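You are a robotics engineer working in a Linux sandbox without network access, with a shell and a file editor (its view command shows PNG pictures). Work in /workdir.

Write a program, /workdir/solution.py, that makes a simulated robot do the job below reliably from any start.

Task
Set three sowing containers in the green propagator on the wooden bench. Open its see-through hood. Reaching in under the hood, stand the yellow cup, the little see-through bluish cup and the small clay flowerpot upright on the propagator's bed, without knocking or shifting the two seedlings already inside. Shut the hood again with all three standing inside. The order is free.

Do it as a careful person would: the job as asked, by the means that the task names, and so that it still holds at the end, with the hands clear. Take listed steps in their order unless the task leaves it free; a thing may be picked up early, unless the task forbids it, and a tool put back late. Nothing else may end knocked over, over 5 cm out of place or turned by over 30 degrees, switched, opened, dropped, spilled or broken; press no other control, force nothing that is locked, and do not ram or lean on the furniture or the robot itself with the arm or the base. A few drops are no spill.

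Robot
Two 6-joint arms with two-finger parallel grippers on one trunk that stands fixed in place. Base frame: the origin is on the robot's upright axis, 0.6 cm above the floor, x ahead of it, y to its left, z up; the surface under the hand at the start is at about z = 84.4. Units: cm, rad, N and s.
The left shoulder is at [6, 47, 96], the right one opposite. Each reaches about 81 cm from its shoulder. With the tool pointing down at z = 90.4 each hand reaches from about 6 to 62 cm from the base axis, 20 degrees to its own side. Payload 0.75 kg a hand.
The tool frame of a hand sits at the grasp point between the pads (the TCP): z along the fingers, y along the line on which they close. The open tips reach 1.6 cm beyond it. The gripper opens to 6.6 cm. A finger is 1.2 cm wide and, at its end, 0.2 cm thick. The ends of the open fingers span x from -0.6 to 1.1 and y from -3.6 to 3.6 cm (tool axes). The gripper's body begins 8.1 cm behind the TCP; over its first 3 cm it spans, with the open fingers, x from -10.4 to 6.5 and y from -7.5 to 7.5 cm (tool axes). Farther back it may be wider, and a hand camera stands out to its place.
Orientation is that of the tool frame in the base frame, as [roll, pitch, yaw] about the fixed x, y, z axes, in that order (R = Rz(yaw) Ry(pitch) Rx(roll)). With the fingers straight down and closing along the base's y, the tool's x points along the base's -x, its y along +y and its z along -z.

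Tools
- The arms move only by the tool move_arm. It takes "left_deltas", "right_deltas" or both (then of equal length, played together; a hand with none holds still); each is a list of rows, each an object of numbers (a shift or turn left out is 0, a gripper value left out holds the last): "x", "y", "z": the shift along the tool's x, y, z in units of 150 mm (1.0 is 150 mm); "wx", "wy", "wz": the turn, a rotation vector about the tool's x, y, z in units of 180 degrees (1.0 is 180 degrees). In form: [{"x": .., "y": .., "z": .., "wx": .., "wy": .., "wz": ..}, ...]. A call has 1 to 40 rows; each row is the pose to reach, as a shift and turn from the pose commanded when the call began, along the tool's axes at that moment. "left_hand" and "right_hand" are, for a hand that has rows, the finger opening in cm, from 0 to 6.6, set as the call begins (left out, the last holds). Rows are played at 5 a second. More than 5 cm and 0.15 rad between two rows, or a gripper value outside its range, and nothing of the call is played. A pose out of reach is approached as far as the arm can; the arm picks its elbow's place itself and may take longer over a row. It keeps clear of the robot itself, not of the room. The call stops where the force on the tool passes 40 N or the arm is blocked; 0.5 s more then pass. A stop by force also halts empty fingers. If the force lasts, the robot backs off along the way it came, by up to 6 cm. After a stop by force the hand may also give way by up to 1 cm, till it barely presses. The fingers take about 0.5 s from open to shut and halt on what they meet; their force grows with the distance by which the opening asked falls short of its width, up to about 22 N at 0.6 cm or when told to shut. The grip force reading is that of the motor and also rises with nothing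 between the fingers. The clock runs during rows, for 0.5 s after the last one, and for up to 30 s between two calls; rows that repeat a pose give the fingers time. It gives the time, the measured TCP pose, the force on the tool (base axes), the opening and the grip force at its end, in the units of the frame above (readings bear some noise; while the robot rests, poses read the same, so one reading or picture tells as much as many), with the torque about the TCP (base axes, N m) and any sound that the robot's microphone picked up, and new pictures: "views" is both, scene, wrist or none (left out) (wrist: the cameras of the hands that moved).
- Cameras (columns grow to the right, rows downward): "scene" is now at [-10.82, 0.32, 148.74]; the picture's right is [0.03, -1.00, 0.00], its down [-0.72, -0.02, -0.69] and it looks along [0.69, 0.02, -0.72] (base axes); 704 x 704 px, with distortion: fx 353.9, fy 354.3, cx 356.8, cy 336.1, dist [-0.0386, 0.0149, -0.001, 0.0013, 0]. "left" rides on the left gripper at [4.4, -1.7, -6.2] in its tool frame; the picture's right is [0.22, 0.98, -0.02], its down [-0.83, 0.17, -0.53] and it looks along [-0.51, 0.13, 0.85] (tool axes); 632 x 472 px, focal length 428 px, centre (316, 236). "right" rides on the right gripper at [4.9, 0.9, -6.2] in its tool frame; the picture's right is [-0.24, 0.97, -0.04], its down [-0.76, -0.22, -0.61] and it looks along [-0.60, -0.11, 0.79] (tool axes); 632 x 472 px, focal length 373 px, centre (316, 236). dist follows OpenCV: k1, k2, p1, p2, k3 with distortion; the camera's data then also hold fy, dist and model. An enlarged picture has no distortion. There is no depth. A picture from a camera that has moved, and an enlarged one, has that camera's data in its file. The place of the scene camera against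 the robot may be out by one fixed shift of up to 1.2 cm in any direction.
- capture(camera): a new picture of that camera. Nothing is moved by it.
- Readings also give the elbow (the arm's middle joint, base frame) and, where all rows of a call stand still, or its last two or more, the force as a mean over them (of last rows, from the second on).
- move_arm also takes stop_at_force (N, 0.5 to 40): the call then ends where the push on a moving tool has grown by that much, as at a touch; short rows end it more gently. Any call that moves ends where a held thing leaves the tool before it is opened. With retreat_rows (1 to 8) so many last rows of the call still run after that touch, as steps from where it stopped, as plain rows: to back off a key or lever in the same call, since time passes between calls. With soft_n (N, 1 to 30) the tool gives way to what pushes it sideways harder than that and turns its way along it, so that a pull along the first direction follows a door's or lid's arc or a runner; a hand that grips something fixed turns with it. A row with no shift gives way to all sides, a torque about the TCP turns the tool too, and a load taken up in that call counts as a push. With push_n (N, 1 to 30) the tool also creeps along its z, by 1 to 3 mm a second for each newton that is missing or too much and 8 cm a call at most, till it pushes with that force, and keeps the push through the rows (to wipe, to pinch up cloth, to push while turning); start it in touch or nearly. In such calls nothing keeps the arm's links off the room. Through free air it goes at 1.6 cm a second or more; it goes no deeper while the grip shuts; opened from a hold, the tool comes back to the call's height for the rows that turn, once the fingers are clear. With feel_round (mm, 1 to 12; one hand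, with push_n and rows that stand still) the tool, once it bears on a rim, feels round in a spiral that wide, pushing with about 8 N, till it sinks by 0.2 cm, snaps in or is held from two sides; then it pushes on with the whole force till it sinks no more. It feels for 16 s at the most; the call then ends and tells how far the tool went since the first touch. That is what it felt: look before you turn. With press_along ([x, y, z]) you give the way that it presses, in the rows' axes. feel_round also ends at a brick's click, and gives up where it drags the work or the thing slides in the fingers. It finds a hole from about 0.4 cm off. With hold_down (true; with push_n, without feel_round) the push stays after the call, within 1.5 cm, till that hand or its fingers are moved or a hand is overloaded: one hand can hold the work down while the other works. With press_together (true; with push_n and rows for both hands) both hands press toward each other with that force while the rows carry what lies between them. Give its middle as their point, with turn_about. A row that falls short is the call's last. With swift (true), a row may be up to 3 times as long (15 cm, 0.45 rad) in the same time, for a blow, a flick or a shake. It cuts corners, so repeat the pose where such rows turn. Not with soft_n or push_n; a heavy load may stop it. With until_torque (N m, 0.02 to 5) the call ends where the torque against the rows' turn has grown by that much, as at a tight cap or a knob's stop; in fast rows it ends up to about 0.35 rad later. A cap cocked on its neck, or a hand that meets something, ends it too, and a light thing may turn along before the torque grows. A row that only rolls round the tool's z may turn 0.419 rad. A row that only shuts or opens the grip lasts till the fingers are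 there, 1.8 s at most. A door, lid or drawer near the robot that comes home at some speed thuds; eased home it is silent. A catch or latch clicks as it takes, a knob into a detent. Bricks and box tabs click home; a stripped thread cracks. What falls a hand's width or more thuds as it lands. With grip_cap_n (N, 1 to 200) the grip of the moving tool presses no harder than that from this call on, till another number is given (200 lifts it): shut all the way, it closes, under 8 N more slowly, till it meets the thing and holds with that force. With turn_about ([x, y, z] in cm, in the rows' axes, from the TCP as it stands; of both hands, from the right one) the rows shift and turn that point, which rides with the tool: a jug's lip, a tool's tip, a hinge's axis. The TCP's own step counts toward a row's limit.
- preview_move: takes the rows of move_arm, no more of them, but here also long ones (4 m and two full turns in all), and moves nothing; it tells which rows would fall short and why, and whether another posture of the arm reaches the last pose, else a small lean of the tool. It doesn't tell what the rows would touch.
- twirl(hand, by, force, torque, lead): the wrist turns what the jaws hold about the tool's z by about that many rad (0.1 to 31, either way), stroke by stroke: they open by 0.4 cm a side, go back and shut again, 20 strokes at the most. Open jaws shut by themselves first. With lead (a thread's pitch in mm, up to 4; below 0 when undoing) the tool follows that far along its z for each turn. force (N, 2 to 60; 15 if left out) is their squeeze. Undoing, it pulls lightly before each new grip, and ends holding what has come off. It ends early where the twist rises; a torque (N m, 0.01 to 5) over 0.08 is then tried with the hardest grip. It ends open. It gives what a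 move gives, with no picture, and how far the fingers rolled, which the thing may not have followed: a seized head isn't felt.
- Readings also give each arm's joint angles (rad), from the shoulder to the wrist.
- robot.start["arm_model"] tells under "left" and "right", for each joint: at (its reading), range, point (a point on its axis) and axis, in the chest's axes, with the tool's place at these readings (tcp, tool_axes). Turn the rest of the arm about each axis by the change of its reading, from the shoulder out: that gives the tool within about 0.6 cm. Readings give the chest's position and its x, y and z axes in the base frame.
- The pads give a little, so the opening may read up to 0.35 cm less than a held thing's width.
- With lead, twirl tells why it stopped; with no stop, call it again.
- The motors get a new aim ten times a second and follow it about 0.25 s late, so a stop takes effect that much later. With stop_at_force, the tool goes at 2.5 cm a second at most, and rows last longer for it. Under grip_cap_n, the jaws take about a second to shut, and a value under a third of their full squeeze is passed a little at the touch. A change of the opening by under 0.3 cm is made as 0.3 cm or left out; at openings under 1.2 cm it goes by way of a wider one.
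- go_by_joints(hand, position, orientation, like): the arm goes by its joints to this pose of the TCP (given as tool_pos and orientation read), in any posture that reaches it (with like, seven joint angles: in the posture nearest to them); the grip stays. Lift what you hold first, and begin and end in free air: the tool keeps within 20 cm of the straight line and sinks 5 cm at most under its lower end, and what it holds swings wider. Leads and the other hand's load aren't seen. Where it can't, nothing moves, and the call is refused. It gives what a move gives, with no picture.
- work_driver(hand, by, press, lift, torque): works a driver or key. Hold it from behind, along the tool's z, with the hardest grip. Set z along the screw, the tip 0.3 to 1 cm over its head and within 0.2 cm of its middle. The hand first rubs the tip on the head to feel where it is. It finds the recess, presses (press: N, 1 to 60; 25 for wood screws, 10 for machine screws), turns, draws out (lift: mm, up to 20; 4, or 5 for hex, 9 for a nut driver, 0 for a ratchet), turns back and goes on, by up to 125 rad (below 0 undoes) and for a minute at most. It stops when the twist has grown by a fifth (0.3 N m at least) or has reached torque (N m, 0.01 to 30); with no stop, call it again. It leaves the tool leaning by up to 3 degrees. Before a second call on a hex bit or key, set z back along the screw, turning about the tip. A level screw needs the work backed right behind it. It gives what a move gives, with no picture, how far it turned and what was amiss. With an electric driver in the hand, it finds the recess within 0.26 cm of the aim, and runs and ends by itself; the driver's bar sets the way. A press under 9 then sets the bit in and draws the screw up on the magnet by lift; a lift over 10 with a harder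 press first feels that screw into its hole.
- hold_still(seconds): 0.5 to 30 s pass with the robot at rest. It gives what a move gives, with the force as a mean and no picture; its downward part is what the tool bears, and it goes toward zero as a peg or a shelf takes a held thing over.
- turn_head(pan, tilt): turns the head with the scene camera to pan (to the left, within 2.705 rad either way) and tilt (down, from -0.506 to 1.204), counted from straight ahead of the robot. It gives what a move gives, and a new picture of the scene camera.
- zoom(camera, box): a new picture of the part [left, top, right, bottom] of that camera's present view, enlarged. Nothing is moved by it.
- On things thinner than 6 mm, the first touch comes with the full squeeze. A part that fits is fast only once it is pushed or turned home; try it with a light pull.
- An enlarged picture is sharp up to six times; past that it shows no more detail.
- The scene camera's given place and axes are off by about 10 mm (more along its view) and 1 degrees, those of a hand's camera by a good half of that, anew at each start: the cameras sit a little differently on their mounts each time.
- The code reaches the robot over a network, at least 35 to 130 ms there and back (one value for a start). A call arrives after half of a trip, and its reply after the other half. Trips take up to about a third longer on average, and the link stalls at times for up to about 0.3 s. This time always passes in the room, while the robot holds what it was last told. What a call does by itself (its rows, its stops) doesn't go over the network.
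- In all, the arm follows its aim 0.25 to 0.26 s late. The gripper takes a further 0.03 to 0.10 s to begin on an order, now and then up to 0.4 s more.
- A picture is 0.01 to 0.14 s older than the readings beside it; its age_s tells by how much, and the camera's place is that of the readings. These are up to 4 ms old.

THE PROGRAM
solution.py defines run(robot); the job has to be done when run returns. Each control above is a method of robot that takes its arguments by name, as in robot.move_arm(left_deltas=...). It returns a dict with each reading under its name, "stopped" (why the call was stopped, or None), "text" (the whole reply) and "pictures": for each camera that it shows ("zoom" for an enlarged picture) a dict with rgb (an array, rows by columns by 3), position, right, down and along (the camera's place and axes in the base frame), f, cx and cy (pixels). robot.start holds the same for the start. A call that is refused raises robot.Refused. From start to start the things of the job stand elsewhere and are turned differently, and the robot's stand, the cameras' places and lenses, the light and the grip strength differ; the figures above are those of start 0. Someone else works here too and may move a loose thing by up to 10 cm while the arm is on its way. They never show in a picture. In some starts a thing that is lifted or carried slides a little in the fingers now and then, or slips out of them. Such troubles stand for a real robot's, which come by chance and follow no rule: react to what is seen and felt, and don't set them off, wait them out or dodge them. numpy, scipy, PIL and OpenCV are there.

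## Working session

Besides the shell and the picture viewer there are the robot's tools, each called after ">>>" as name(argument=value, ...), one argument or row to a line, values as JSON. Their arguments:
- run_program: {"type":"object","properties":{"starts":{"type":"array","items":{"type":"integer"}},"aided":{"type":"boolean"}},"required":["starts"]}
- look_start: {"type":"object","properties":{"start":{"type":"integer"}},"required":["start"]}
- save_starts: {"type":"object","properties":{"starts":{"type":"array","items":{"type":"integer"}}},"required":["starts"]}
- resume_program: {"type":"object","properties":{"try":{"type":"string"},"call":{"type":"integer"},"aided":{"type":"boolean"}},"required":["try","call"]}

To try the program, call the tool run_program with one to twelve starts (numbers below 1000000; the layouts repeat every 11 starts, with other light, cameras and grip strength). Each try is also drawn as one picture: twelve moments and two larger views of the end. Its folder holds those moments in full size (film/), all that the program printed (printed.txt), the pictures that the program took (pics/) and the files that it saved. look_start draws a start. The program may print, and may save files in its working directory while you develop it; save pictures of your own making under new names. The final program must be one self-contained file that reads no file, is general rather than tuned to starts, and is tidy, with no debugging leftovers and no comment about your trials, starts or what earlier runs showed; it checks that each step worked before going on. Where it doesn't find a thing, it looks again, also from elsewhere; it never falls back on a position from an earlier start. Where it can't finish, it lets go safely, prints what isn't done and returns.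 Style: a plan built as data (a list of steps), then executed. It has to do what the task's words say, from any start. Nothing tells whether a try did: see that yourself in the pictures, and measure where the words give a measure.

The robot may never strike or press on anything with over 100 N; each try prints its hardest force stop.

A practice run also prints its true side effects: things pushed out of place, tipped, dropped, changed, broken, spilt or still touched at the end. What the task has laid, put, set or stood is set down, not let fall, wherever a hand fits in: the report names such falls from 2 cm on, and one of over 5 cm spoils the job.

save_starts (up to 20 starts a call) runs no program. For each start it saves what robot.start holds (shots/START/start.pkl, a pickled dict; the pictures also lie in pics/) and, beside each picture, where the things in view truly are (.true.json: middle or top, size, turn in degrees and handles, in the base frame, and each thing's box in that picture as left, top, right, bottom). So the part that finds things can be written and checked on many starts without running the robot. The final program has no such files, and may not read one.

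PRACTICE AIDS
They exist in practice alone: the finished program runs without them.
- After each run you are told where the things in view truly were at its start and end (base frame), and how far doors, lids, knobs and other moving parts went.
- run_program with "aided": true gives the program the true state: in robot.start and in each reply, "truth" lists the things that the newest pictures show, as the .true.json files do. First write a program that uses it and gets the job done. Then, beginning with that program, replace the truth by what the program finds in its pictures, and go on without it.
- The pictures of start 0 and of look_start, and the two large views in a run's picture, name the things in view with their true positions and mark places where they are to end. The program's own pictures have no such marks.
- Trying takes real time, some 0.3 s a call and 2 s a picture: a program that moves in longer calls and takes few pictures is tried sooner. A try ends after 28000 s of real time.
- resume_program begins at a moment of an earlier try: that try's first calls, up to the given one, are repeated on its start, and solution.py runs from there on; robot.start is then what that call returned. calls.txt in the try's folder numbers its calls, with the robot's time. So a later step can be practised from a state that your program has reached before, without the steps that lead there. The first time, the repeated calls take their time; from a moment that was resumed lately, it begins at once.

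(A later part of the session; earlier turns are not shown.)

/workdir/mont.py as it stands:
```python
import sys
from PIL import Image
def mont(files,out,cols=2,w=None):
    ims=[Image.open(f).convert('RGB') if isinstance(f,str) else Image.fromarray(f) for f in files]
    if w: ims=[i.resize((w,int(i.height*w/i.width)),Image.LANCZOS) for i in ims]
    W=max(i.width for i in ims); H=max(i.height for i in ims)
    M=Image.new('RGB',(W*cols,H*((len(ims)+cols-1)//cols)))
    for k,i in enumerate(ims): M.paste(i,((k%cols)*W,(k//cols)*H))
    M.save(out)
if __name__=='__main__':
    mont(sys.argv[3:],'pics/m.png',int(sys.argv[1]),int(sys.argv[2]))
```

```bash
cd /workdir && python - <<'E'
import glob,numpy as np,json,pickle
from PIL import Image
for s in (202,204):
    st=pickle.load(open(f'shots/{s}/start.pkl','rb'))
    for c,p in st['pictures'].items():
        a=np.asarray(p['rgb']); print(s,c,a.dtype,a.mean((0,1)).round(1),np.percentile(a,[50,90,99,100]),[k for k in p if k!='rgb'])
print(pickle.load(open('shots/202/start.pkl','rb'))['text'][-600:])
a=np.asarray(Image.open('runs/026_start202/pics/007_zoom.png').convert('RGB')).astype(float)
print(np.bincount(a.astype(int).ravel()))
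print(a[600:608,300:316,0]);print(a[600:608,300:316,1])
import cv2
from mont import mont
ims=[]
for f in ('006_scene','007_zoom','014_zoom'):
    a=np.asarray(Image.open(f'runs/026_start202/pics/{f}.png').convert('RGB')).astype(np.float32)
    ims.append((255*(cv2.GaussianBlur(a,(0,0),1.1)/10).clip(0,1)**.6).astype(np.uint8))
mont(ims,'pics/m.png',3,600)
E
```

```text
202 scene uint8 [1.5 1.7 1.7] [ 1.  4.  6. 10.] ['position', 'right', 'down', 'along', 'f', 'cx', 'cy', 'fy', 'dist', 'model', 'age_s']
202 right uint8 [101.9  91.9  78. ] [ 81. 181. 231. 255.] ['position', 'right', 'down', 'along', 'f', 'cx', 'cy', 'age_s']
202 left uint8 [129.  119.4  96.6] [117. 178. 255. 255.] ['position', 'right', 'down', 'along', 'f', 'cx', 'cy', 'age_s']
204 scene uint8 [103.1  92.1  76.6] [ 82. 159. 235. 255.] ['position', 'right', 'down', 'along', 'f', 'cx', 'cy', 'fy', 'dist', 'model', 'age_s']
204 right uint8 [130.5 103.7  70.4] [ 97. 177. 223. 255.] ['position', 'right', 'down', 'along', 'f', 'cx', 'cy', 'age_s']
204 left uint8 [93.6 85.2 74. ] [ 78. 154. 174. 255.] ['position', 'right', 'down', 'along', 'f', 'cx', 'cy', 'age_s']
t_moment: [0.02, -0.04, 0.01]
left_width: 6.6
left_grasp_force: 0.1
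left_joint angles: [-0.002, -0.337, 0.0, 1.587, 0.002, 1.899, -0.003]
left_elbow: [1.69, 46.99, 126.3]
right_tool_pos: [30.05, -47.02, 115.75]
right_orientation: [-3.14, -0.007, -3.138]
right_wrist_force: [0.0, 0.0, -0.7]
right_moment: [0.01, -0.05, 0.01]
right_width: 6.6
right_grasp_force: 0.0
right_joint angles: [0.002, -0.337, 0.0, 1.587, -0.002, 1.899, -0.003]
right_elbow: [1.69, -46.99, 126.32]
chest position: [0.01, 0.02, 96.0]
chest axes: [[1.0, 0.0, 0.0], [0.0, 1.0, 0.0], [0.0, 0.0, 1.0]]
head pan, tilt: [0.742, 0.768]
[435932 488345 304221 117064  49055  34444  29269  20262   7330    886
     39      1]
[[0. 1. 2. 2. 2. 1. 1. 1. 2. 2. 3. 3. 1. 0. 0. 2.]
 [0. 0. 2. 1. 2. 1. 1. 1. 2. 2. 2. 2. 0. 0. 0. 1.]
 [0. 0. 1. 1. 0. 0. 1. 1. 1. 1. 2. 3. 0. 0. 0. 0.]
 [1. 0. 0. 1. 0. 0. 1. 1. 1. 1. 2. 2. 1. 1. 1. 2.]
 [0. 0. 1. 1. 1. 0. 0. 1. 2. 2. 1. 0. 1. 1. 0. 1.]
 [0. 0. 0. 0. 0. 0. 0. 1. 1. 2. 1. 0. 1. 2. 0. 0.]
 [0. 0. 0. 0. 0. 0. 1. 1. 1. 1. 1. 0. 0. 1. 0. 0.]
 [1. 0. 0. 1. 0. 1. 1. 0. 0. 0. 0. 1. 1. 2. 0. 0.]]
[[0. 0. 2. 1. 2. 1. 1. 1. 1. 1. 2. 2. 1. 0. 0. 1.]
 [0. 0. 1. 2. 2. 1. 1. 0. 2. 2. 1. 2. 0. 0. 0. 0.]
 [0. 0. 1. 1. 1. 1. 1. 0. 1. 0. 2. 2. 0. 0. 0. 1.]
 [1. 0. 0. 1. 0. 0. 1. 1. 1. 0. 1. 2. 1. 0. 1. 2.]
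 [1. 0. 1. 1. 0. 1. 1. 1. 2. 2. 2. 1. 0. 0. 0. 1.]
 [0. 0. 0. 1. 0. 0. 0. 1. 1. 2. 2. 0. 1. 1. 0. 0.]
 [0. 0. 0. 1. 0. 1. 1. 2. 2. 1. 1. 0. 0. 0. 0. 0.]
 [1. 0. 0. 0. 0. 1. 0. 0. 0. 0. 0. 1. 1. 2. 0. 0.]]
```

View /workdir/pics/m.png

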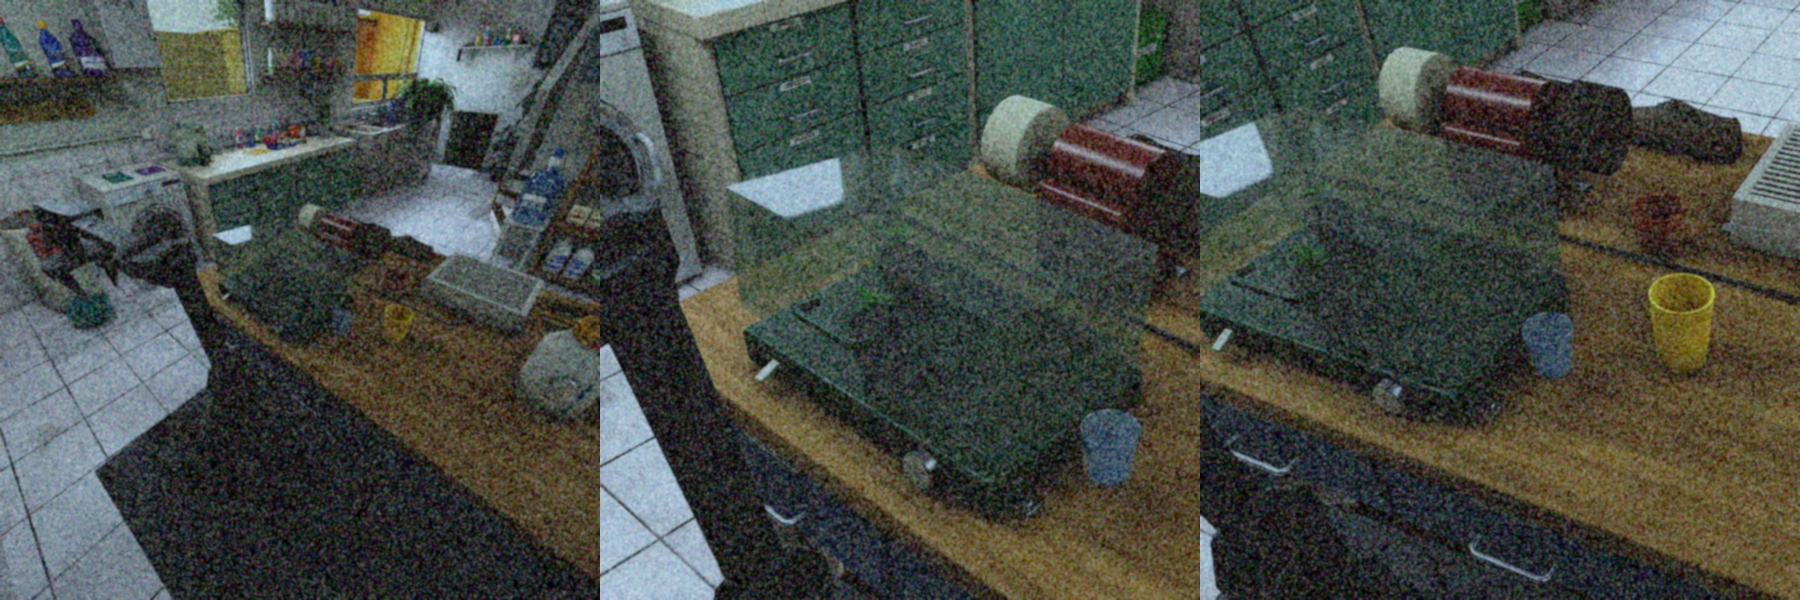

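```bash
cd /workdir; cat src/k_act.py
```

```text
# --------------------------------------------------------------------------------------
# Steps that act
# --------------------------------------------------------------------------------------

FORK_OPENING, FORK_HOLD, FORK_BACK_OFF, FORK_PLAY = 3.5, 1.5, 5.0, np.radians(1.2)
HOOD_SHUT_WITHIN, HOOD_OPEN_WITHIN = np.radians(1.2), np.radians(2.5)
HOOD_SHUT = 0.0
UPRIGHT_TURNS = np.array([turn(Z, heading) @ turn(X, roll) @ turn(Y, pitch) for heading, roll, pitch
                          in grid(np.radians(np.arange(0, 360, 7.5)), *[(-0.08, 0, 0.08)] * 2)])


def hood_is_at(scene, angle):
    return abs(scene.hood_angle - angle) < (HOOD_OPEN_WITHIN if angle else HOOD_SHUT_WITHIN)


def choose_swing(job, angles):
    """The arm and tool frames that best carry the handle loosely between the fingers."""
    bar = spread_over(hood_frame(angles), HANDLE[None])[:, 0]
    options = []
    for arm, low, high, heading, roll in itertools.product(
            job.ready_arms, np.radians([15, 30, 42]), np.radians([35, 50, 60]),
            np.radians(np.arange(-30, 31, 10)), (np.pi / 2, -np.pi / 2)):
        tools = (shift(*bar.T) @ turn(Y, np.interp(angles, [0, HOOD_OPEN], [low, high]))
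                 @ turn(Z, heading) @ turn(Y, np.pi / 2) @ turn(Z, roll) @ shift(x=-FINGER_TIP[X]))
        q, backed_off = arm.joints(tools), arm.joints(tools @ shift(z=-FORK_BACK_OFF))
        cost = posture_cost(np.vstack([q, backed_off[[0, -1]]])).max()
        if np.isfinite(cost) and is_smooth(q):
            gap = min(arm.clearance(backed_off[[i]], replace(job.scene, hood_angle=angles[i]),
                                    FORK_OPENING)[0] for i in (0, len(q) // 2, -1))
            cost += tightness(gap) + 4 * abs(heading) + 2 * (abs(low - 0.5) + abs(high - 0.85))
            options.append((cost, arm, tools))
    cost, arm, tools = min(options, key=itemgetter(0), default=(np.inf, None, None))
    DEBUG('swing', len(options), cost)
    if not np.isfinite(cost):
        raise Trouble("the hood's handle is out of reach")
    return arm, tools


def swing_hood(job, angle):
    """Opens or shuts the hood by its handle, and checks where it has got to."""
    on_bed = [pot for pot in job.scene.containers.values() if pot.middle[Z] > BED_HEIGHT
              and base_distance(pot.middle * [1, 1, 0]) <= 0]
    if angle < job.scene.hood_angle and not all(map(is_set, on_bed)):
        raise Trouble("a container is in the hood's way")
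    overshoot = FORK_PLAY if angle else -FORK_PLAY
    park(job, *job.arms)
    arm, tools = choose_swing(job, np.linspace(job.scene.hood_angle, angle + overshoot, 25))
    arm.opening = FORK_OPENING
    go(arm, arm.joints(tools[0] @ shift(z=-FORK_BACK_OFF)), job.scene)
    arm.settle(tools[0] @ shift(z=-FORK_BACK_OFF))
    arm.engaged = True
    arm.slide(tools[0])
    arm.grip(FORK_HOLD)
    path = arm.joints(tools)
    if not (arm.follow(path[:-3], 6.0, free=False) and arm.follow(path[-3:], 2.0, free=False)):
        raise Trouble(f"the hood jammed: {arm.reading['stopped']}")
    DEBUG('swung', arm.reading[arm.side + '_wrist_force'], arm.reading['text'][-150:] if 'sound' in arm.reading['text'] else '')
    job.note(hood_angle=angle)
    arm.grip(FORK_OPENING)
    arm.slide(tools[-1] @ shift(z=-FORK_BACK_OFF))
    arm.engaged = False
    park(job, arm)
    look_at_hood(job)
    if not hood_is_at(job.scene, angle):
        raise Trouble(f"the hood stands at {np.degrees(job.scene.hood_angle):.0f} degrees")


def look_from_hand(arm, guesses, spread):
    """The pot where the hand's camera shows it, near one of the guesses; or None.

    A held pot that fits none of them well is sought by its silhouette, too.
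    """
    def judged(guess):
        pot, fit = fit_pot(view, guess, spread)
        change = motion_of(inverse(guesses[0].frame @ rim) @ pot.frame @ rim)
        oddness = dot(change[:3] ** 2, stiffness) + min(0.5 * length(change[3:]), 0.08)
        return fit.support * overlap(view, colour, pot) - oddness, pot

    rim, stiffness = shift(z=guesses[0].height), [0.05, 0.05, 0.02] if arm.load else [0.01] * 3
    view = arm.view(coarse=True)
    colour = likeness(view, guesses[0].kind, arm.wood)
    view.tone = np.dstack([view.tone, np.float32(0.3 * colour)])
    sureness, pot = best = max(map(judged, guesses), key=itemgetter(0))
    if arm.load and sureness < SURE:
        others = [judged(guess) for guess in best_silhouettes(view, colour, pot, arm.tool())
                  if overlap(view, colour, guess) > overlap(view, colour, pot) + 0.08]
        sureness, pot = max([best, *others], key=itemgetter(0))
    DEBUG('from hand', pot, round(sureness, 2), 1)
    return pot if sureness > 0.25 else None


def reach_for(job, arm, kind, spot):
    """Brings the open hand before a container, following it if it has been moved.

    Returns the pot as the hand sees it, and the grasp to take.
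    """
    for _ in range(5):
        pot = job.scene.containers[kind]
        move, = moves_to([arm], pot, spot[None], job.scene)
        DEBUG('move', desc(move))
        if move.arm is None:
            raise Trouble(f"the {arm.side} hand can't take the {kind.name} where it is")
        arm.opening = PINCH_OPENING
        ready = move.grasp @ shift(z=-BACK_OFF)
        job.trying = (pot.frame @ move.grasp,)
        go(arm, arm.joints(pot.frame @ ready), job.scene)
        check_containers(job, but=kind)
        go(arm, arm.joints(pot.frame @ ready), job.scene)
        arm.settle(pot.frame @ ready)
        spread = pot_spread(0.6, 0.2) if pot.tilt < 1 else LYING_SPREAD / 2
        seen = look_from_hand(arm, [pot], spread)
        if seen is None:
            DEBUG('lost')
            break
        job.scene = job.scene.with_pot(seen)
        if length(seen.middle - pot.middle) < 1.0:
            arm.settle(seen.frame @ ready)
            return seen, move.grasp
    raise Trouble(f"the {kind.name} isn't where it seemed to be")


def check_load(arm):
    """Measures how the pot lies in the fingers; it may have swung or slid down in them."""
    slid = [arm.load.at(arm.tool() @ arm.taken @ shift(z=-down)) for down in (0, 0.8, 1.6)]
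    held = look_from_hand(arm, slid + [arm.held], PINCHED_SPREAD)
    if held:
        arm.load = held.at(inverse(arm.tool()) @ held.frame)
    pinched = held and arm.load.distance(FINGER_TIP) < 0.1
    if arm.width < EMPTY_WIDTH and not pinched:
        raise Trouble(f"the {arm.load.kind.name} isn't in the fingers")


def pick_up(job, arm, kind, spot):
    park(job, arm.other)
    job.confirmed.discard(kind)
    pot, grasp = reach_for(job, arm, kind, spot)
    arm.engaged = True
    arm.slide(pot.frame @ grasp)
    arm.settle(pot.frame @ grasp)
    arm.grip(0.0, 7)
    DEBUG('gripped', pot, arm.width)
    arm.taken = inverse(arm.tool()) @ pot.frame @ turn(Z, np.arctan2(-grasp[X, 3], grasp[Y, 3]))
    arm.load = pot.at(arm.taken)
    arm.slide(shift(z=LIFT) @ pot.frame @ grasp, 4.0)
    check_load(arm)
    DEBUG('lifted', arm.width)


def ways_to_stand(arm, spot, turns, scene, worst=np.inf):
    """The tool frames, best first, that stand the held pot on a spot in one of these turns."""
    tilts = np.arccos(np.clip(turns[:, Z, Z], -1, 1))
    tools = (shift(*spot) @ shift(z=arm.load.foot_radius * np.sin(tilts) / 2) @ turns
             @ inverse(arm.load.frame))
    costs, joints = holding_cost(arm, tools, scene)
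    costs += turning_cost(arm.q, joints) + (tilts / 0.06) ** 2
    DEBUG('stand costs', np.sort(costs)[:3], tilts[np.argsort(costs)[:3]])
    return tools[np.argsort(costs)[:(costs < worst).sum()]]


def nearest_rest(arm, scene):
    """The nearest spot of the bench or the bed on which the held pot can be stood, or None."""
    pot, scene = arm.held, scene.without(arm.load.kind)
    spots = ground_under(pot.foot + grid(*[np.arange(-20, 20.1)] * 2, [0]))
    on_bed = (np.abs(spots[:, :2]) + pot.foot_radius < BED_HALF - 0.5).all(1)
    on_bench = np.minimum(base_distance(spots), scene.clutter.room(spots)) > pot.radius + 1
    spots = spots[(on_bed | on_bench) & (gap_to_pots(pot, spots, scene) > 1.2)]
    for index in peaks(spots, -length(spots - pot.foot), min(len(spots), 20), 2.5):
        if len(ways_to_stand(arm, spots[index], UPRIGHT_TURNS, scene, 8.0)):
            return spots[index]
    return None


def carry_route(arm, spot, scene):
    """The way on which the held pot comes to hang upright just over a spot."""
    tools = ways_to_stand(arm, spot, UPRIGHT_TURNS, scene)
    for slack, tool in itertools.product((0.1, 0.5, 1), tools[:12:4]):
        goal = arm.joints(shift(z=LIFT) @ tool)
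        route = (level_route(arm, goal, scene, 1.7, slack) if arm.held.tilt < 0.6
                 else free_route(arm, goal, scene, 3.0, slack))
        DEBUG('carry route', slack, route is not None)
        if route is not None:
            return route
    raise Trouble(f"there is no way to its place for the {arm.load.kind.name}")


def is_slipping_out(arm):
    """Whether the held pot has slid so far that only the fingertips still have its rim."""
    was, now = (arm.load.height - local(frame, FINGER_TIP)[Z]
                for frame in (arm.taken, arm.load.frame))
    return now < min(was - 0.65, 0.5)


def stretches_of(arm, route):
    """A route, cut where the hold is to be checked: now and then, and before exposed parts."""
    safe = exposure((arm.tool(route) @ arm.load.frame)[:, :3, 3]) < 8
    cuts = [0]
    for index in range(len(route) - 10):
        if safe[index] and index - cuts[-1] > (25 if safe[index + 1] else 10):
            cuts.append(index)
    return np.split(route, cuts[1:])


def carry(job, arm, kind, spot):
    """Carries the pot stretch by stretch, and finds a new way if it slides in the fingers."""
    scene = job.scene.without(kind)
    for _ in range(5):
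        rest = nearest_rest(arm, scene) if is_slipping_out(arm) else None
        if rest is not None and length(rest - arm.held.foot) < length(spot - arm.held.foot) - 6:
            raise Trouble(f"the {kind.name} has slid to the fingertips")
        route, load = carry_route(arm, spot, scene), arm.load
        DEBUG('route', arm.side, (arm.tool(route) @ arm.load.frame)[::len(route) // 8 + 1, :3, 3].round(0).tolist())
        job.trying = ()
        stretches = stretches_of(arm, route)
        while stretches and length(arm.load.middle - load.middle) < 0.6:
            travel(arm, stretches.pop(0), scene, 10.0)
            check_load(arm)
        if not stretches:
            return
    raise Trouble(f"the {kind.name} keeps sliding in the fingers")


def set_down(job, arm, kind, spot):
    """Stands the held pot on the spot under it, lets go, and checks how it stands."""
    hanging = shift(*-arm.held.foot) @ arm.held.frame
    upright = turn(Z, np.arctan2(hanging[Y, X], hanging[X, X]))
    tilts = frame_of(np.linspace(0, 1, 5)[:, None] * motion_of(hanging @ inverse(upright)))
    tools = ways_to_stand(arm, spot, tilts @ upright, job.scene.without(kind))
    tool = tools[0] if len(tools) else shift(*spot) @ hanging @ inverse(arm.load.frame)
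    pot = arm.load.at(shift(*spot) @ upright)
    arm.settle(shift(z=LIFT / 2) @ tool)
    arm.slide(shift(z=-0.1) @ tool, 2.5, free=False)
    DEBUG('lowered', pot, (arm.tool() - tool)[:3, 3])
    arm.load, job.scene = None, job.scene.with_pot(pot)
    arm.grip(PINCH_OPENING / 2)
    arm.grip(PINCH_OPENING)
    DEBUG('released', pot)
    arm.slide(tool @ shift(z=-BACK_OFF))
    arm.engaged = False
    seen = look_from_hand(arm, [pot], pot_spread(0.6, 0.15))
    if seen is None:
        raise Trouble(f"the {kind.name} doesn't stand where it was set down")
    job.scene = job.scene.with_pot(seen)
    if is_set(seen):
        job.confirmed.add(kind)
    elif spot[Z] > 0:
        raise Trouble(f"the {kind.name} doesn't stand well on the bed")


def let_go(job, arm):
    """Lowers what a hand holds onto whatever is under it, opens the hand and draws it back."""
    pot, is_empty = arm.load and arm.held, arm.width < EMPTY_WIDTH
    arm.load, arm.engaged = None, False
    if pot:
        job.scene = job.scene.with_pot(pot)
    if not is_empty:
        if pot and pot.drop[Z, 3] < 0:
            arm.slide(pot.drop @ arm.tool(), 2.5, free=False)
        arm.grip(PINCH_OPENING)
    arm.slide(arm.tool() @ shift(z=-BACK_OFF), free=False)
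```

```bash
cd /workdir && sed -n '/^class Arm/,$p' src/d_arm.py; cat src/e_route.py
```

```text
class Arm:
    def __init__(self, robot, side):
        self.robot, self.side, self.reading = robot, side, robot.start
        self.signs = np.array([-SIDES[side], 1, 1, -SIDES[side], 1, -SIDES[side]])
        self.shoulder = shift(*np.add(robot.start["chest position"],
                                      robot.start["arm_model"][side]["point"][1]))
        self.command = self.resting_command()
        self.bracket = (inverse(self.shoulder @ links(self.q)[2])
                        @ camera_frame(robot.start["pictures"][side]))
        self.stand = np.eye(4)  # the robot's base frame in the world
        self.errors, self.doubt = np.zeros(18), np.diag(ERROR_SPREAD ** 2)
        self.sightings = []
        self.directions, self.trim = np.zeros(6, int), np.zeros((3, 6))
        self.opening = WIDE_OPEN
        self.load = None        # the pot that it holds, in the tool's frame
        self.taken = None       # that pot's frame when it was pinched, on its own y axis
        self.engaged = False    # whether the fingers are round a pot's wall or the handle
        self.wood = None        # the bench's tone in its camera, once it is calibrated
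        self.other = None

    @property
    def q(self):
        return np.delete(self.reading[f"{self.side}_joint angles"], 2) * self.signs

    @property
    def width(self):
        return self.reading[f"{self.side}_width"]

    @property
    def held(self):
        """The pot that it holds, in the world."""
        return self.load.at(self.tool() @ self.load.frame)

    def root(self, errors):
        return self.stand @ self.shoulder @ frame_of(errors[:6])

    def tool(self, q=None, errors=None):
        """The tool's true frame in the world at joint readings q."""
        q, errors = self.q if q is None else q, self.errors if errors is None else errors
        return self.root(errors) @ links(q + errors[6:12])[2]

    def camera(self, q=None, errors=None):
        errors = self.errors if errors is None else errors
        return self.tool(q, errors) @ self.bracket @ frame_of(errors[12:])

    def joints(self, tool):
        """The joint readings at which the tool truly has this frame in the world."""
        return joints_for(inverse(self.root(self.errors)) @ tool) - self.errors[6:12]

    def calibrate(self):
        """Estimates the errors from sightings: joints, camera frame and its information."""
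        prior = np.diag(ERROR_SPREAD ** -2)
        for _ in range(6):
            normal, pull = prior.copy(), -prior @ self.errors
            for q, frame, information in self.sightings:
                miss, slope = slopes(lambda e: motion_of(inverse(frame) @ self.camera(q, e)),
                                     self.errors, 1e-6)
                weighted = slope.T @ information / np.sqrt(1 + miss @ information @ miss / 12)
                normal, pull = normal + weighted @ slope, pull - weighted @ miss
            self.doubt = inverse(normal)
            self.errors = self.errors + self.doubt @ pull

    def balls(self, q, opening):
        """Centres and radii of balls that cover the hand, and then the rest of the arm."""
        finger = FINGER_BALLS + [0, opening / 2, 0, 0]
        lens = np.r_[place(self.bracket, [0, 0, -1.2]), 1.6]
        hand = np.vstack([finger, finger * [1, -1, 1, 1], lens, BODY_BALLS])
        elbow, wrist, tool = links(q + self.errors[6:12])
        shares = np.linspace(0, 1, 8)[:, None]
        centres = np.concatenate([spread_over(tool, hand[:, :3]),
                                  wrist[:, None] + (elbow - wrist)[:, None] * shares,
                                  elbow[:, None] * shares[:-1:2]], 1)
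        return place(self.root(self.errors), centres), np.r_[hand[:, 3], [4] * 8, 0, 4, 4, 4]

    def part_gaps(self, q, scene, opening):
        """For a stack of joint readings, the clearances of the fingertips and of all else."""
        result = np.full((len(q), 2), -9.0)
        usable = in_range(q)
        if not usable.any():
            return result
        centres, radii = self.balls(q[usable], opening)
        gaps = np.minimum(scene.thing_distance(centres), ground_distance(centres))
        other = self.other.balls(self.other.q[None], 0)[0][0]
        for start, end, radius in ((0, -12, 11), (-12, -5, 6), (-5, -4, 6)):
            gaps = np.minimum(gaps, rod_distance(centres, other[start], other[end]) - radius)
        gaps = np.stack([(gaps - radii)[:, part].min(1) for part in (radii < 0.8, radii > 0.8)], -1)

        hand, (wrist, elbow, shoulder) = centres[:, :-15], (centres[:, [i]] for i in (-12, -5, -4))
        ahead, aside, _ = np.moveaxis(local(self.stand, hand), -1, 0)
        own = np.min([rod_distance(hand, shoulder - [0, 0, 12], shoulder) - 8,
                      rod_distance(hand, shoulder, elbow) - 4,
                      rod_distance(hand, elbow, wrist) - 4.5,
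                      np.maximum(ahead + 8, np.abs(aside) - 58)], 0) - radii[:-15]
        cramped = (own.min(1) < 0) | (length((wrist - shoulder)[:, 0, :2]) < 6)
        result[usable] = np.where(cramped[:, None], -9.0, gaps)
        return result

    def clearance(self, q, scene, opening):
        return self.part_gaps(q, scene, opening).min(1)

    def gaps(self, q, scene):
        """Columns of its parts' clearances, and of its load's from things and the ground."""
        gaps = self.part_gaps(q, scene, self.opening)
        if not self.load:
            return gaps
        wall = spread_over(self.tool(np.nan_to_num(q)) @ self.load.frame, self.load.rings())
        return np.c_[gaps, scene.thing_distance(wall).min(1), 0.8 * ground_distance(wall).min(1)]

    def resting_command(self):
        """The frame that the robot takes as commanded at the start and after a stop."""
        return self.shoulder @ links(self.q - np.radians(SAG[1]) * loads(self.q))[2]

    def commands_along(self, path):
        """Tool frames, in the robot's frame, that lead joint readings by sag and friction."""
        leads = []
        for move, q in zip(np.diff(path, axis=0), path[1:]):
            self.directions = np.where(np.abs(move) > 3e-4, np.sign(move).astype(int),
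                                       self.directions)
            leads.append(self.trim[self.directions, range(6)] - lag(q, self.directions))
        DEBUG('lead', self, leads[-1])
        aims = self.shoulder @ links(path[1:] + leads)[2]
        commands = []
        for before, after in zip([self.command, *aims], aims):
            motion = motion_of(inverse(before) @ after)
            parts = int(max(length(motion[:3]) / 4.8, length(motion[3:]) / 0.14)) + 1
            commands += [before @ frame_of(motion * (k + 1) / parts) for k in range(parts)]
        return np.array(commands + commands[-1:])

    def play(self, commands):
        """Sends tool frames, in the robot's frame, as rows; returns what stopped them, if any."""
        for part in np.array_split(commands, -(-len(commands) // 40)):
            rows = [dict(zip(ROW_KEYS, map(float, motion / ROW_UNITS)))
                    for motion in motion_of(inverse(self.command) @ part)]
            self.reading = self.other.reading = self.robot.move_arm(
                **{f"{self.side}_deltas": rows, f"{self.side}_hand": self.opening})
            self.command = part[-1]
            if self.reading["stopped"]:
                DEBUG('STOPPED', self.reading["stopped"], self.reading["text"])
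                for arm in (self, self.other):
                    arm.command = arm.resting_command()
                break
        return self.reading["stopped"]

    def follow(self, path, speed=15.0, free=True):
        """Goes along joint readings at about this many cm a second; tells whether it got through.

        The friction in a stretched arm can read as a force, so it goes on after a stop there.
        What is left over after a move through free air trims the next one.
        """
        start = self.q
        for _ in range(5):
            path = paced(np.vstack([self.q, path]), speed)
            stop = self.play(self.commands_along(path))
            DEBUG('follow', self, path, None, free and not stop)
            if not (stop and "force" in stop and self.q[2] < STRETCHED_ELBOW):
                break
            path = path[np.argmin(length(path - self.q)):]
        if free and stop:
            raise Trouble(f"the {self.side} arm {stop.split(';')[0]}")
        if free:
            self.trim *= 0.5 if np.abs(path[-1] - start).max() > 0.4 else 1
            self.trim[self.directions, range(6)] += 0.7 * np.clip(path[-1] - self.q, -0.01, 0.01)
            self.trim = np.clip(self.trim, -0.02, 0.02)
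        return not stop

    def settle(self, tool, tolerance=0.15):
        """Closes the last millimetres to a frame in the world."""
        trim = self.trim.copy()
        for attempt in range(5):
            if length((tool - self.tool())[:3, 3]) < tolerance + 0.04 * attempt:
                return
            self.slide(tool)
        self.trim = trim
        DEBUG('unsettled', (tool - self.tool())[:3, 3], self.q, self.reading[self.side + '_wrist_force'])
        if length((tool - self.tool())[:3, 3]) > 0.9:
            raise Trouble(f"the {self.side} hand doesn't get where it should")

    def line(self, start, end):
        """Joint readings along a straight line between two tool frames."""
        motion = motion_of(inverse(start) @ end)
        count = 2 + int(max(length(motion[:3]) / 0.7, length(motion[3:]) / 0.03))
        return self.joints(start @ frame_of(np.linspace(0, 1, count)[:, None] * motion))

    def slide(self, tool, speed=5.0, free=True):
        """Moves the tool straight to a frame in the world."""
        path = self.line(self.tool(), tool)
        if not in_range(path, -0.05).all() or np.abs(np.diff(path, axis=0)).max() > 0.5:
            raise Trouble(f"the {self.side} arm can't go straight on")
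        return self.follow(path[1:], speed, free)

    def grip(self, opening, rows=5):
        self.opening = opening
        if all(self.play(np.array([self.command] * rows)) for _ in range(3)):
            raise Trouble(f"the {self.side} fingers were halted")

    def view(self, coarse=False):
        """A new picture of the hand's camera, with the fingers left out."""
        picture = self.robot.capture(camera=self.side)["pictures"][self.side]
        view = View(halved(picture) if coarse else picture, self.camera())
        self.hide_fingers(view)
        return view

    def hide_fingers(self, view):
        for side in (1, -1):
            corners = (FINGER_HULL + [0, self.width / 2, 0]) * [1, side, 1]
            view.hide_hull(place(self.tool(), corners), view.size[X] // 52)
        if self.load:
            wall = place(self.load.frame, self.load.rings((0.6, 1), 24))
            view.uncover_hull(place(self.tool(), wall[wall[:, X] > 1.8]))


# --------------------------------------------------------------------------------------
# Routes through free air
# --------------------------------------------------------------------------------------

JOINT_WEIGHTS = np.array([1.0, 1.0, 0.8, 0.35, 0.45, 0.25])
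BENT_WRIST = 0.3
RAISED = np.array([0, -0.6, 1.35, 0, 1.9, 0])
RANDOM = np.random.default_rng(1)


def joint_line(start, end):
    return np.linspace(start, end, 2 + int(np.abs(end - start).max() / 0.025))


def joint_distance(start, end):
    return length((end - start) * JOINT_WEIGHTS)


def is_smooth(path):
    """Whether joint readings follow each other closely, with the wrist bent throughout."""
    return bool((np.abs(np.diff(path, axis=0)) < 0.25).all()
                and (np.abs(path[:, 4]) > STRAIGHT_WRIST).all())


def drawn_back(tools, back, up=0.0):
    """Tool frames moved level against the way they point, and up."""
    offsets = [0, 0, up] - back * unit(tools[..., :3, Z] * [1, 1, 0])
    return shift(*np.moveaxis(offsets, -1, 0)) @ tools


def exposure(feet):
    """How badly a pot would fare if it slipped out here: by its fall and the bench's edge."""
    over_bed = (np.abs(feet[..., :2]) < BED_HALF).all(-1)
    fall = np.maximum(feet[..., Z] - BED_HEIGHT * over_bed, 1)
    return (fall * np.interp(feet[..., X], [-13, -7], [4, 1])
            + 10 * np.maximum(BASE_LOW[X] - 4 - feet[..., X], 0))


def shortest_route(nodes, costs, passage):
    """A cheap chain of passages from node 0 to node 1, trying them only as needed.

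    With each one that is blocked, passages like it and long ones become dearer.
    """
    costs, tried, spans = np.array(costs), {}, joint_distance(nodes[:, None], nodes)
    alike = np.exp(-spans / 0.15)
    for _ in range(500):
        before = csgraph.dijkstra(costs, indices=0, return_predecessors=True)[1]
        if before[1] < 0:
            break
        chain = [1]
        while chain[0]:
            chain.insert(0, before[chain[0]])
        hops = list(zip(chain, chain[1:]))
        for a, b in sorted(hops, key=min):
            if (a, b) not in tried:
                tried[a, b] = passage(nodes[a], nodes[b])
            if tried[a, b] is None:
                costs[a, b] = costs[b, a] = np.inf
                costs[:, [node for node in (a, b) if node > 1]] *= 1.1
                costs *= 1 + 0.5 * np.outer(alike[a], alike[b]) + 0.02 * spans
                break
        else:
            return np.vstack([tried[hop] for hop in hops])
    return None


def clearance_test(arm, ends, scene, margin, slack):
    """A test of joint readings for a margin that shrinks to what a route's ends have.

    The slack, from 0 to 1, lets it shrink more, and farther from the ends.
    """
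    at_ends = np.maximum(arm.gaps(ends, scene), -0.5)
    least = np.minimum(at_ends - 0.25, margin + (0.6 - margin) * np.sqrt(slack))

    def is_clear(q):
        away = np.abs((q[:, None] - ends) * JOINT_WEIGHTS).max(-1)
        needed = (least + 5 * np.maximum(away - 0.4 * slack, 0)[..., None]).min(1)
        clear = arm.gaps(q, scene) >= np.minimum(needed, margin * (1 - slack / 2))
        return clear.all(1) | (away.min(1) < 0.01)

    return is_clear


def free_route(arm, goal, scene, margin, slack):
    """Joint readings that lead to a goal clear of everything, or None."""
    start, _ = ends = np.array([arm.q, goal])
    is_clear = clearance_test(arm, ends, scene, margin, slack)

    def passage(a, b):
        path = joint_line(a, b)
        return path if is_clear(path).all() else None

    count = 400
    nodes = start + (goal - start) * np.clip(RANDOM.uniform(-0.3, 1.3, (count, 1)), 0, 1)
    nodes[:, 1:3] += RANDOM.uniform(0, 1, (count, 1)) ** 2 * (RAISED[1:3] - nodes[:, 1:3])
    nodes += RANDOM.uniform(0.1, 1, (count, 1)) * RANDOM.normal([0, -0.3, 0, 0, 0, 0], 0.4,
                                                                (count, 6))
    folded = [np.r_[end[0], RAISED[1:5], end[5]] for end in ends]
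    nearby = [arm.joints(drawn_back(arm.tool(end), back, up))
              for end in ends for back, up in ((0, 8), (6, 6), (5, 0.5), (10, 3))]
    nodes = np.vstack([folded, nearby, nodes])
    nodes = np.vstack([ends, nodes[is_clear(nodes) & (nodes[:, 4] > BENT_WRIST)][:70]])
    costs = joint_distance(nodes[:, None], nodes) + 0.1
    if arm.load:
        costs *= 1 + 0.2 * exposure((arm.tool(nodes) @ arm.load.frame)[:, :3, 3])
    return shortest_route(nodes, costs, passage)


def level_route(arm, goal, scene, margin, slack):
    """A route on which the held pot stays upright, and low over the bench, or None."""
    ends = np.array([arm.q, goal])
    is_clear = clearance_test(arm, ends, scene, margin, slack)

    def passage(a, b):
        path = np.vstack([a, arm.line(arm.tool(a), arm.tool(b))[1:-1], b])
        return path if is_smooth(path) and is_clear(path).all() else None

    def nodes_round(shares, scatter, swing, wanted, ahead=None):
        """Clear nodes scattered round points of the straight way."""
        count = len(shares)
        feet = first[:3, 3] + (last - first)[:3, 3] * shares[:, None]
        feet[:, X] = feet[:, X] if ahead is None else ahead
        feet[:, :2] += RANDOM.normal(0, scatter, (count, 2))
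        feet[:, Z] = RANDOM.choice([first[Z, 3], last[Z, 3]], count) + RANDOM.choice(rises, count)
        heading = RANDOM.normal(motion_of(inverse(last) @ first)[5] * (1 - shares), swing)
        frames = shift(*feet.T) @ turn(Z, heading) @ shift(*-last[:3, 3]) @ last
        nodes = arm.joints(frames @ inverse(arm.load.frame))
        return nodes[(nodes[:, 4] > BENT_WRIST) & is_clear(nodes)][:wanted]

    def hardship(feet):
        """What a centimetre of the way costs at these points."""
        to_base = box_distance(feet, BASE_LOW - girth, BASE_HIGH + girth)
        gap = np.minimum(to_base, gap_to_pots(arm.load, feet, scene))
        return 1 + 0.4 * exposure(feet) + 50 * np.maximum(margin - gap, 0)

    first, last = arm.tool(ends) @ arm.load.frame
    girth = arm.load.foot_radius * np.array([1, 1, 0])
    along, rises = RANDOM.uniform(0, 1, 500), [0, 0.7, 1.4, 1.4, 1 + 5 * slack, 1 + 9 * slack]
    nodes = np.vstack([ends, nodes_round(0 * along, 3, 0.3, 20), nodes_round(along, 7, 0.5, 50),
                       nodes_round(along ** 0.5, 1.5, 0.4, 50, 2 - BED_HALF[X]),
                       nodes_round(along ** 0.5, 2.5, 0.4, 40, BASE_LOW[X] - 1),
                       nodes_round(along ** 0, 3.5, 0.15, 30)])
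    feet = (arm.tool(nodes) @ arm.load.frame)[:, :3, 3]
    ways = feet[:, None] - feet
    costs = (np.mean([hardship(feet + (k + 0.5) / 16 * ways) for k in range(16)], 0) * length(ways)
             + 10 * joint_distance(nodes[:, None], nodes) + 2)
    return shortest_route(nodes, costs, passage)


def travel(arm, route, scene, speed):
    """Follows a route, more slowly where it passes close to something."""
    gaps = ndimage.minimum_filter1d(arm.gaps(route, scene).min(1), 7)
    arm.follow(route, np.clip(5 * gaps, 4, speed))


def go(arm, goal, scene, margin=3.0):
    """Takes the arm to joint readings through free air."""
    if np.abs(goal - arm.q).max() < 0.04:
        return None
    for slack in (0, 0.3, 0.6, 1, 1):
        route = free_route(arm, goal, scene, margin, slack)
        if route is not None:
            DEBUG('narrow route', slack) if slack else 0
            return travel(arm, route, scene, 22.0)
    raise Trouble(f"there is no free way for the {arm.side} arm")
```

>>> save_starts(
  starts=[5000,5001,5002,5003,5004,5005,5006,5007,5008,5009,5010,5011,5012,5013,5014,5015,5016,5017,5018,5019],
)

```text
shots/5000: start.pkl, pics/000_scene.true.json, pics/000_right.true.json, pics/000_left.true.json
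shots/5001: start.pkl, pics/000_scene.true.json, pics/000_right.true.json, pics/000_left.true.json
shots/5002: start.pkl, pics/000_scene.true.json, pics/000_right.true.json, pics/000_left.true.json
shots/5003: start.pkl, pics/000_scene.true.json, pics/000_right.true.json, pics/000_left.true.json
shots/5004: start.pkl, pics/000_scene.true.json, pics/000_right.true.json, pics/000_left.true.json
shots/5005: start.pkl, pics/000_scene.true.json, pics/000_right.true.json, pics/000_left.true.json
shots/5006: start.pkl, pics/000_scene.true.json, pics/000_right.true.json, pics/000_left.true.json
shots/5007: start.pkl, pics/000_scene.true.json, pics/000_right.true.json, pics/000_left.true.json
shots/5008: start.pkl, pics/000_scene.true.json, pics/000_right.true.json, pics/000_left.true.json
shots/5009: start.pkl, pics/000_scene.true.json, pics/000_right.true.json, pics/000_left.true.json
shots/5010: start.pkl, pics/000_scene.true.json, pics/000_right.true.json, pics/000_left.true.json
shots/5011: start.pkl, pics/000_scene.true.json, pics/000_right.true.json, pics/000_left.true.json
shots/5012: start.pkl, pics/000_scene.true.json, pics/000_right.true.json, pics/000_left.true.json
shots/5013: start.pkl, pics/000_scene.true.json, pics/000_right.true.json, pics/000_left.true.json
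shots/5014: start.pkl, pics/000_scene.true.json, pics/000_right.true.json, pics/000_left.true.json
shots/5015: start.pkl, pics/000_scene.true.json, pics/000_right.true.json, pics/000_left.true.json
shots/5016: start.pkl, pics/000_scene.true.json, pics/000_right.true.json, pics/000_left.true.json
shots/5017: start.pkl, pics/000_scene.true.json, pics/000_right.true.json, pics/000_left.true.json
shots/5018: start.pkl, pics/000_scene.true.json, pics/000_right.true.json, pics/000_left.true.json
shots/5019: start.pkl, pics/000_scene.true.json, pics/000_right.true.json, pics/000_left.true.json
```

>>> save_starts(
  starts=[5020,5021,5022,5023,5024,5025,5026,5027,5028,5029,5030,5031,5032,5033,5034,5035,5036,5037,5038,5039],
)

```text
shots/5020: start.pkl, pics/000_scene.true.json, pics/000_right.true.json, pics/000_left.true.json
shots/5021: start.pkl, pics/000_scene.true.json, pics/000_right.true.json, pics/000_left.true.json
shots/5022: start.pkl, pics/000_scene.true.json, pics/000_right.true.json, pics/000_left.true.json
shots/5023: start.pkl, pics/000_scene.true.json, pics/000_right.true.json, pics/000_left.true.json
shots/5024: start.pkl, pics/000_scene.true.json, pics/000_right.true.json, pics/000_left.true.json
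shots/5025: start.pkl, pics/000_scene.true.json, pics/000_right.true.json, pics/000_left.true.json
shots/5026: start.pkl, pics/000_scene.true.json, pics/000_right.true.json, pics/000_left.true.json
shots/5027: start.pkl, pics/000_scene.true.json, pics/000_right.true.json, pics/000_left.true.json
shots/5028: start.pkl, pics/000_scene.true.json, pics/000_right.true.json, pics/000_left.true.json
shots/5029: start.pkl, pics/000_scene.true.json, pics/000_right.true.json, pics/000_left.true.json
shots/5030: start.pkl, pics/000_scene.true.json, pics/000_right.true.json, pics/000_left.true.json
shots/5031: start.pkl, pics/000_scene.true.json, pics/000_right.true.json, pics/000_left.true.json
shots/5032: start.pkl, pics/000_scene.true.json, pics/000_right.true.json, pics/000_left.true.json
shots/5033: start.pkl, pics/000_scene.true.json, pics/000_right.true.json, pics/000_left.true.json
shots/5034: start.pkl, pics/000_scene.true.json, pics/000_right.true.json, pics/000_left.true.json
shots/5035: start.pkl, pics/000_scene.true.json, pics/000_right.true.json, pics/000_left.true.json
shots/5036: start.pkl, pics/000_scene.true.json, pics/000_right.true.json, pics/000_left.true.json
shots/5037: start.pkl, pics/000_scene.true.json, pics/000_right.true.json, pics/000_left.true.json
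shots/5038: start.pkl, pics/000_scene.true.json, pics/000_right.true.json, pics/000_left.true.json
shots/5039: start.pkl, pics/000_scene.true.json, pics/000_right.true.json, pics/000_left.true.json
```

>>> save_starts(
  starts=[5040,5041,5042,5043,5044,5045,5046,5047,5048,5049,5050,5051,5052,5053,5054,5055,5056,5057,5058,5059],
)

```text
shots/5040: start.pkl, pics/000_scene.true.json, pics/000_right.true.json, pics/000_left.true.json
shots/5041: start.pkl, pics/000_scene.true.json, pics/000_right.true.json, pics/000_left.true.json
shots/5042: start.pkl, pics/000_scene.true.json, pics/000_right.true.json, pics/000_left.true.json
shots/5043: start.pkl, pics/000_scene.true.json, pics/000_right.true.json, pics/000_left.true.json
shots/5044: start.pkl, pics/000_scene.true.json, pics/000_right.true.json, pics/000_left.true.json
shots/5045: start.pkl, pics/000_scene.true.json, pics/000_right.true.json, pics/000_left.true.json
shots/5046: start.pkl, pics/000_scene.true.json, pics/000_right.true.json, pics/000_left.true.json
shots/5047: start.pkl, pics/000_scene.true.json, pics/000_right.true.json, pics/000_left.true.json
shots/5048: start.pkl, pics/000_scene.true.json, pics/000_right.true.json, pics/000_left.true.json
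shots/5049: start.pkl, pics/000_scene.true.json, pics/000_right.true.json, pics/000_left.true.json
shots/5050: start.pkl, pics/000_scene.true.json, pics/000_right.true.json, pics/000_left.true.json
shots/5051: start.pkl, pics/000_scene.true.json, pics/000_right.true.json, pics/000_left.true.json
shots/5052: start.pkl, pics/000_scene.true.json, pics/000_right.true.json, pics/000_left.true.json
shots/5053: start.pkl, pics/000_scene.true.json, pics/000_right.true.json, pics/000_left.true.json
shots/5054: start.pkl, pics/000_scene.true.json, pics/000_right.true.json, pics/000_left.true.json
shots/5055: start.pkl, pics/000_scene.true.json, pics/000_right.true.json, pics/000_left.true.json
shots/5056: start.pkl, pics/000_scene.true.json, pics/000_right.true.json, pics/000_left.true.json
shots/5057: start.pkl, pics/000_scene.true.json, pics/000_right.true.json, pics/000_left.true.json
shots/5058: start.pkl, pics/000_scene.true.json, pics/000_right.true.json, pics/000_left.true.json
shots/5059: start.pkl, pics/000_scene.true.json, pics/000_right.true.json, pics/000_left.true.json
```

```bash
cd /workdir && python - <<'E'
import glob,numpy as np,json,cv2
from PIL import Image
r=[]
for d in sorted(glob.glob('shots/*')):
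    row=[]
    for c in ('scene','left','right'):
        g=glob.glob(d+'/pics/*%s.png'%c)
        a=np.asarray(Image.open(g[0]).convert('RGB')).astype(np.float32)
        hp=a-cv2.GaussianBlur(a,(0,0),1.5)
        row.append((int(a.mean()),round(float(1.48*np.median(np.abs(hp[...,0]-hp[...,1]))),1),int(np.percentile(a,99.5))))
    r.append((d[6:],*row))
print(len(r))
for k in (1,2,3):
    s=sorted(r,key=lambda x:x[k]); print([(x[0],*x[k]) for x in s[:5]],[(x[0],*x[k]) for x in s[-3:]])
    s=sorted(r,key=lambda x:x[k][1]); print('   noise',[(x[0],*x[k]) for x in s[-4:]], s[len(s)//2][k])
E
grep -n "stop\|left the" runs/026_start204/calls.txt | head; sed -n '100,285p' runs/026_start204/calls.txt | awk '{printf "%s:%s:%s ", $1,$2,substr($4,1,4)}' | fold -w 4000; ls runs/026_start204/pics | grep -v json | grep -v "scene\|zoom" | tr '\n' ' '
```

```text
148
[('202', 1, 0.5, 7), ('43', 54, 1.3, 137), ('5012', 62, 0.9, 165), ('5018', 74, 0.7, 188), ('33', 74, 0.7, 202)] [('5024', 127, 0.9, 255), ('32', 128, 0.9, 255), ('34', 140, 1.5, 255)]
   noise [('5005', 100, 1.6, 245), ('58', 113, 1.6, 255), ('900078', 95, 1.6, 216), ('999979', 94, 1.6, 225)] (102, 1.0, 245)
[('5044', 66, 0.7, 158), ('69', 79, 0.6, 244), ('5033', 79, 1.5, 186), ('900078', 81, 1.0, 237), ('5022', 81, 1.4, 210)] [('5054', 138, 1.1, 255), ('32', 141, 1.2, 255), ('29', 148, 0.8, 255)]
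   noise [('5052', 99, 1.5, 253), ('63', 97, 1.5, 213), ('68', 122, 1.5, 234), ('72', 104, 1.5, 232)] (84, 0.9, 180)
[('10', 62, 0.8, 193), ('5048', 69, 0.7, 209), ('42', 71, 1.0, 157), ('12', 71, 1.4, 192), ('75', 72, 1.0, 169)] [('5043', 139, 1.0, 255), ('74', 147, 1.4, 255), ('116', 153, 0.9, 255)]
   noise [('5033', 86, 1.5, 227), ('5035', 117, 1.5, 250), ('5037', 90, 1.5, 224), ('5045', 82, 1.5, 202)] (111, 0.9, 244)
100:304.0:capt 101:305.6:turn 102:305.7:zoom 103:306.2:zoom 104:306.6:zoom 105:312.0:move 106:319.1:move 107:325.7:move 108:326.8:turn 109:326.9:zoom 110:327.4:zoom 111:328.9:move 112:330.1:move 113:330.2:capt 114:331.7:move 115:333.4:move 116:334.6:move 117:336.8:move 118:338.2:move 119:338.3:capt 120:344.3:move 121:344.4:capt 122:347.0:move 123:348.6:move 124:350.6:move 125:352.8:move 126:354.6:move 127:354.7:capt 128:356.0:turn 129:356.1:zoom 130:356.6:zoom 131:357.0:zoom 132:364.1:move 133:370.5:move 134:377.1:move 135:383.3:move 136:384.5:turn 137:384.6:zoom 138:385.0:zoom 139:385.3:capt 140:386.7:move 141:388.5:move 142:389.7:move 143:391.9:move 144:393.3:move 145:393.4:capt 146:398.4:move 147:398.5:capt 148:402.2:move 149:404.0:move 150:408.9:move 151:413.5:move 152:414.6:turn 153:414.8:zoom 154:417.6:turn 155:418.0:zoom 156:418.5:zoom 157:420.3:turn 158:420.7:zoom 159:445.7:turn 160:445.9:zoom 161:446.3:zoom 162:446.8:zoom 163:453.3:move 164:459.2:move 165:460.5:turn 166:460.6:zoom 167:461.1:zoom 168:462.6:move 169:463.8:move 170:465.0:move 171:466.1:move 172:466.2:capt 173:467.8:move 174:469.0:move 175:470.2:move 176:471.4:move 177:472.6:move 178:476.1:move 179:477.3:move 180:478.5:move 181:480.7:move 182:482.5:move 183:482.6:capt 184:484.6:move 185:490.3:move 186:490.4:capt 187:492.5:move 188:493.7:move 189:495.0:move 190:496.8:move 191:498.6:move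 192:500.6:move 193:500.7:capt 194:507.3:move 195:513.5:move 196:514.7:turn 197:514.8:zoom 198:517.4:turn 199:517.7:zoom 200:518.2:zoom 201:519.9:turn 202:520.3:zoom 203:541.1:turn 204:541.2:zoom 205:541.6:zoom 206:542.0:zoom 207:549.1:move 208:555.5:move 209:556.7:turn 210:556.9:zoom 211:557.3:zoom 212:558.8:move 213:560.0:move 214:561.1:move 215:561.2:capt 216:562.8:move 217:565.8:move 218:567.0:move 219:568.2:move 220:569.4:move 221:571.6:move 222:573.2:move 223:573.2:capt 224:582.6:move 225:582.7:capt 226:586.8:move 227:586.9:capt 228:592.4:move 229:592.4:capt 230:595.3:move 231:595.4:capt 232:597.4:move 233:598.8:move 234:600.4:move 235:602.2:move 236:604.0:move 237:604.0:capt 238:605.4:turn 239:605.5:zoom 240:606.0:zoom 241:606.3:zoom 242:610.8:move 243:611.9:turn 244:612.0:zoom 245:612.1:zoom 246:613.4:move 247:614.6:move 248:614.7:capt 249:616.2:move 250:617.4:move 251:619.2:move 252:620.4:move 253:622.5:move 254:624.0:move 255:624.0:capt 256:628.6:move 257:628.6:capt 258:630.9:move 259:632.2:move 260:634.0:move 261:635.6:move 262:637.5:move 263:637.5:capt 264:643.0:move 265:647.8:move 266:648.9:turn 267:649.0:zoom 268:649.6:zoom 269:650.2:zoom 270:658.0:move 271:659.1:move 272:660.4:move 273:661.5:move 274:662.7:move 275:664.9:move 276:666.7:move 277:674.5:move 278:679.5:move 279:681.3:move 280:683.6:move 281:690.9:move 282:692.1:turn 283:692.2:zoom 000_left.png 000_right.png 012_left.png 015_left.png 018_left.png 023_left.png 025_left.png 028_left.png 035_right.png 040_right.png 043_right.png 046_right.png 049_right.png 051_right.png 067_right.png 070_right.png 077_left.png 102_left.png 108_left.png 111_left.png 113_left.png 115_left.png 117_left.png 125_left.png 139_right.png 145_right.png 148_right.png 154_right.png 167_left.png 173_left.png 175_left.png 201_left.png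 212_left.png 216_left.png 223_left.png 245_left.png 253_left.png 255_left.png 258_left.png 260_left.png 262_left.png 268_left.png 279_left.png 286_left.png 288_left.png 294_left.png 
```

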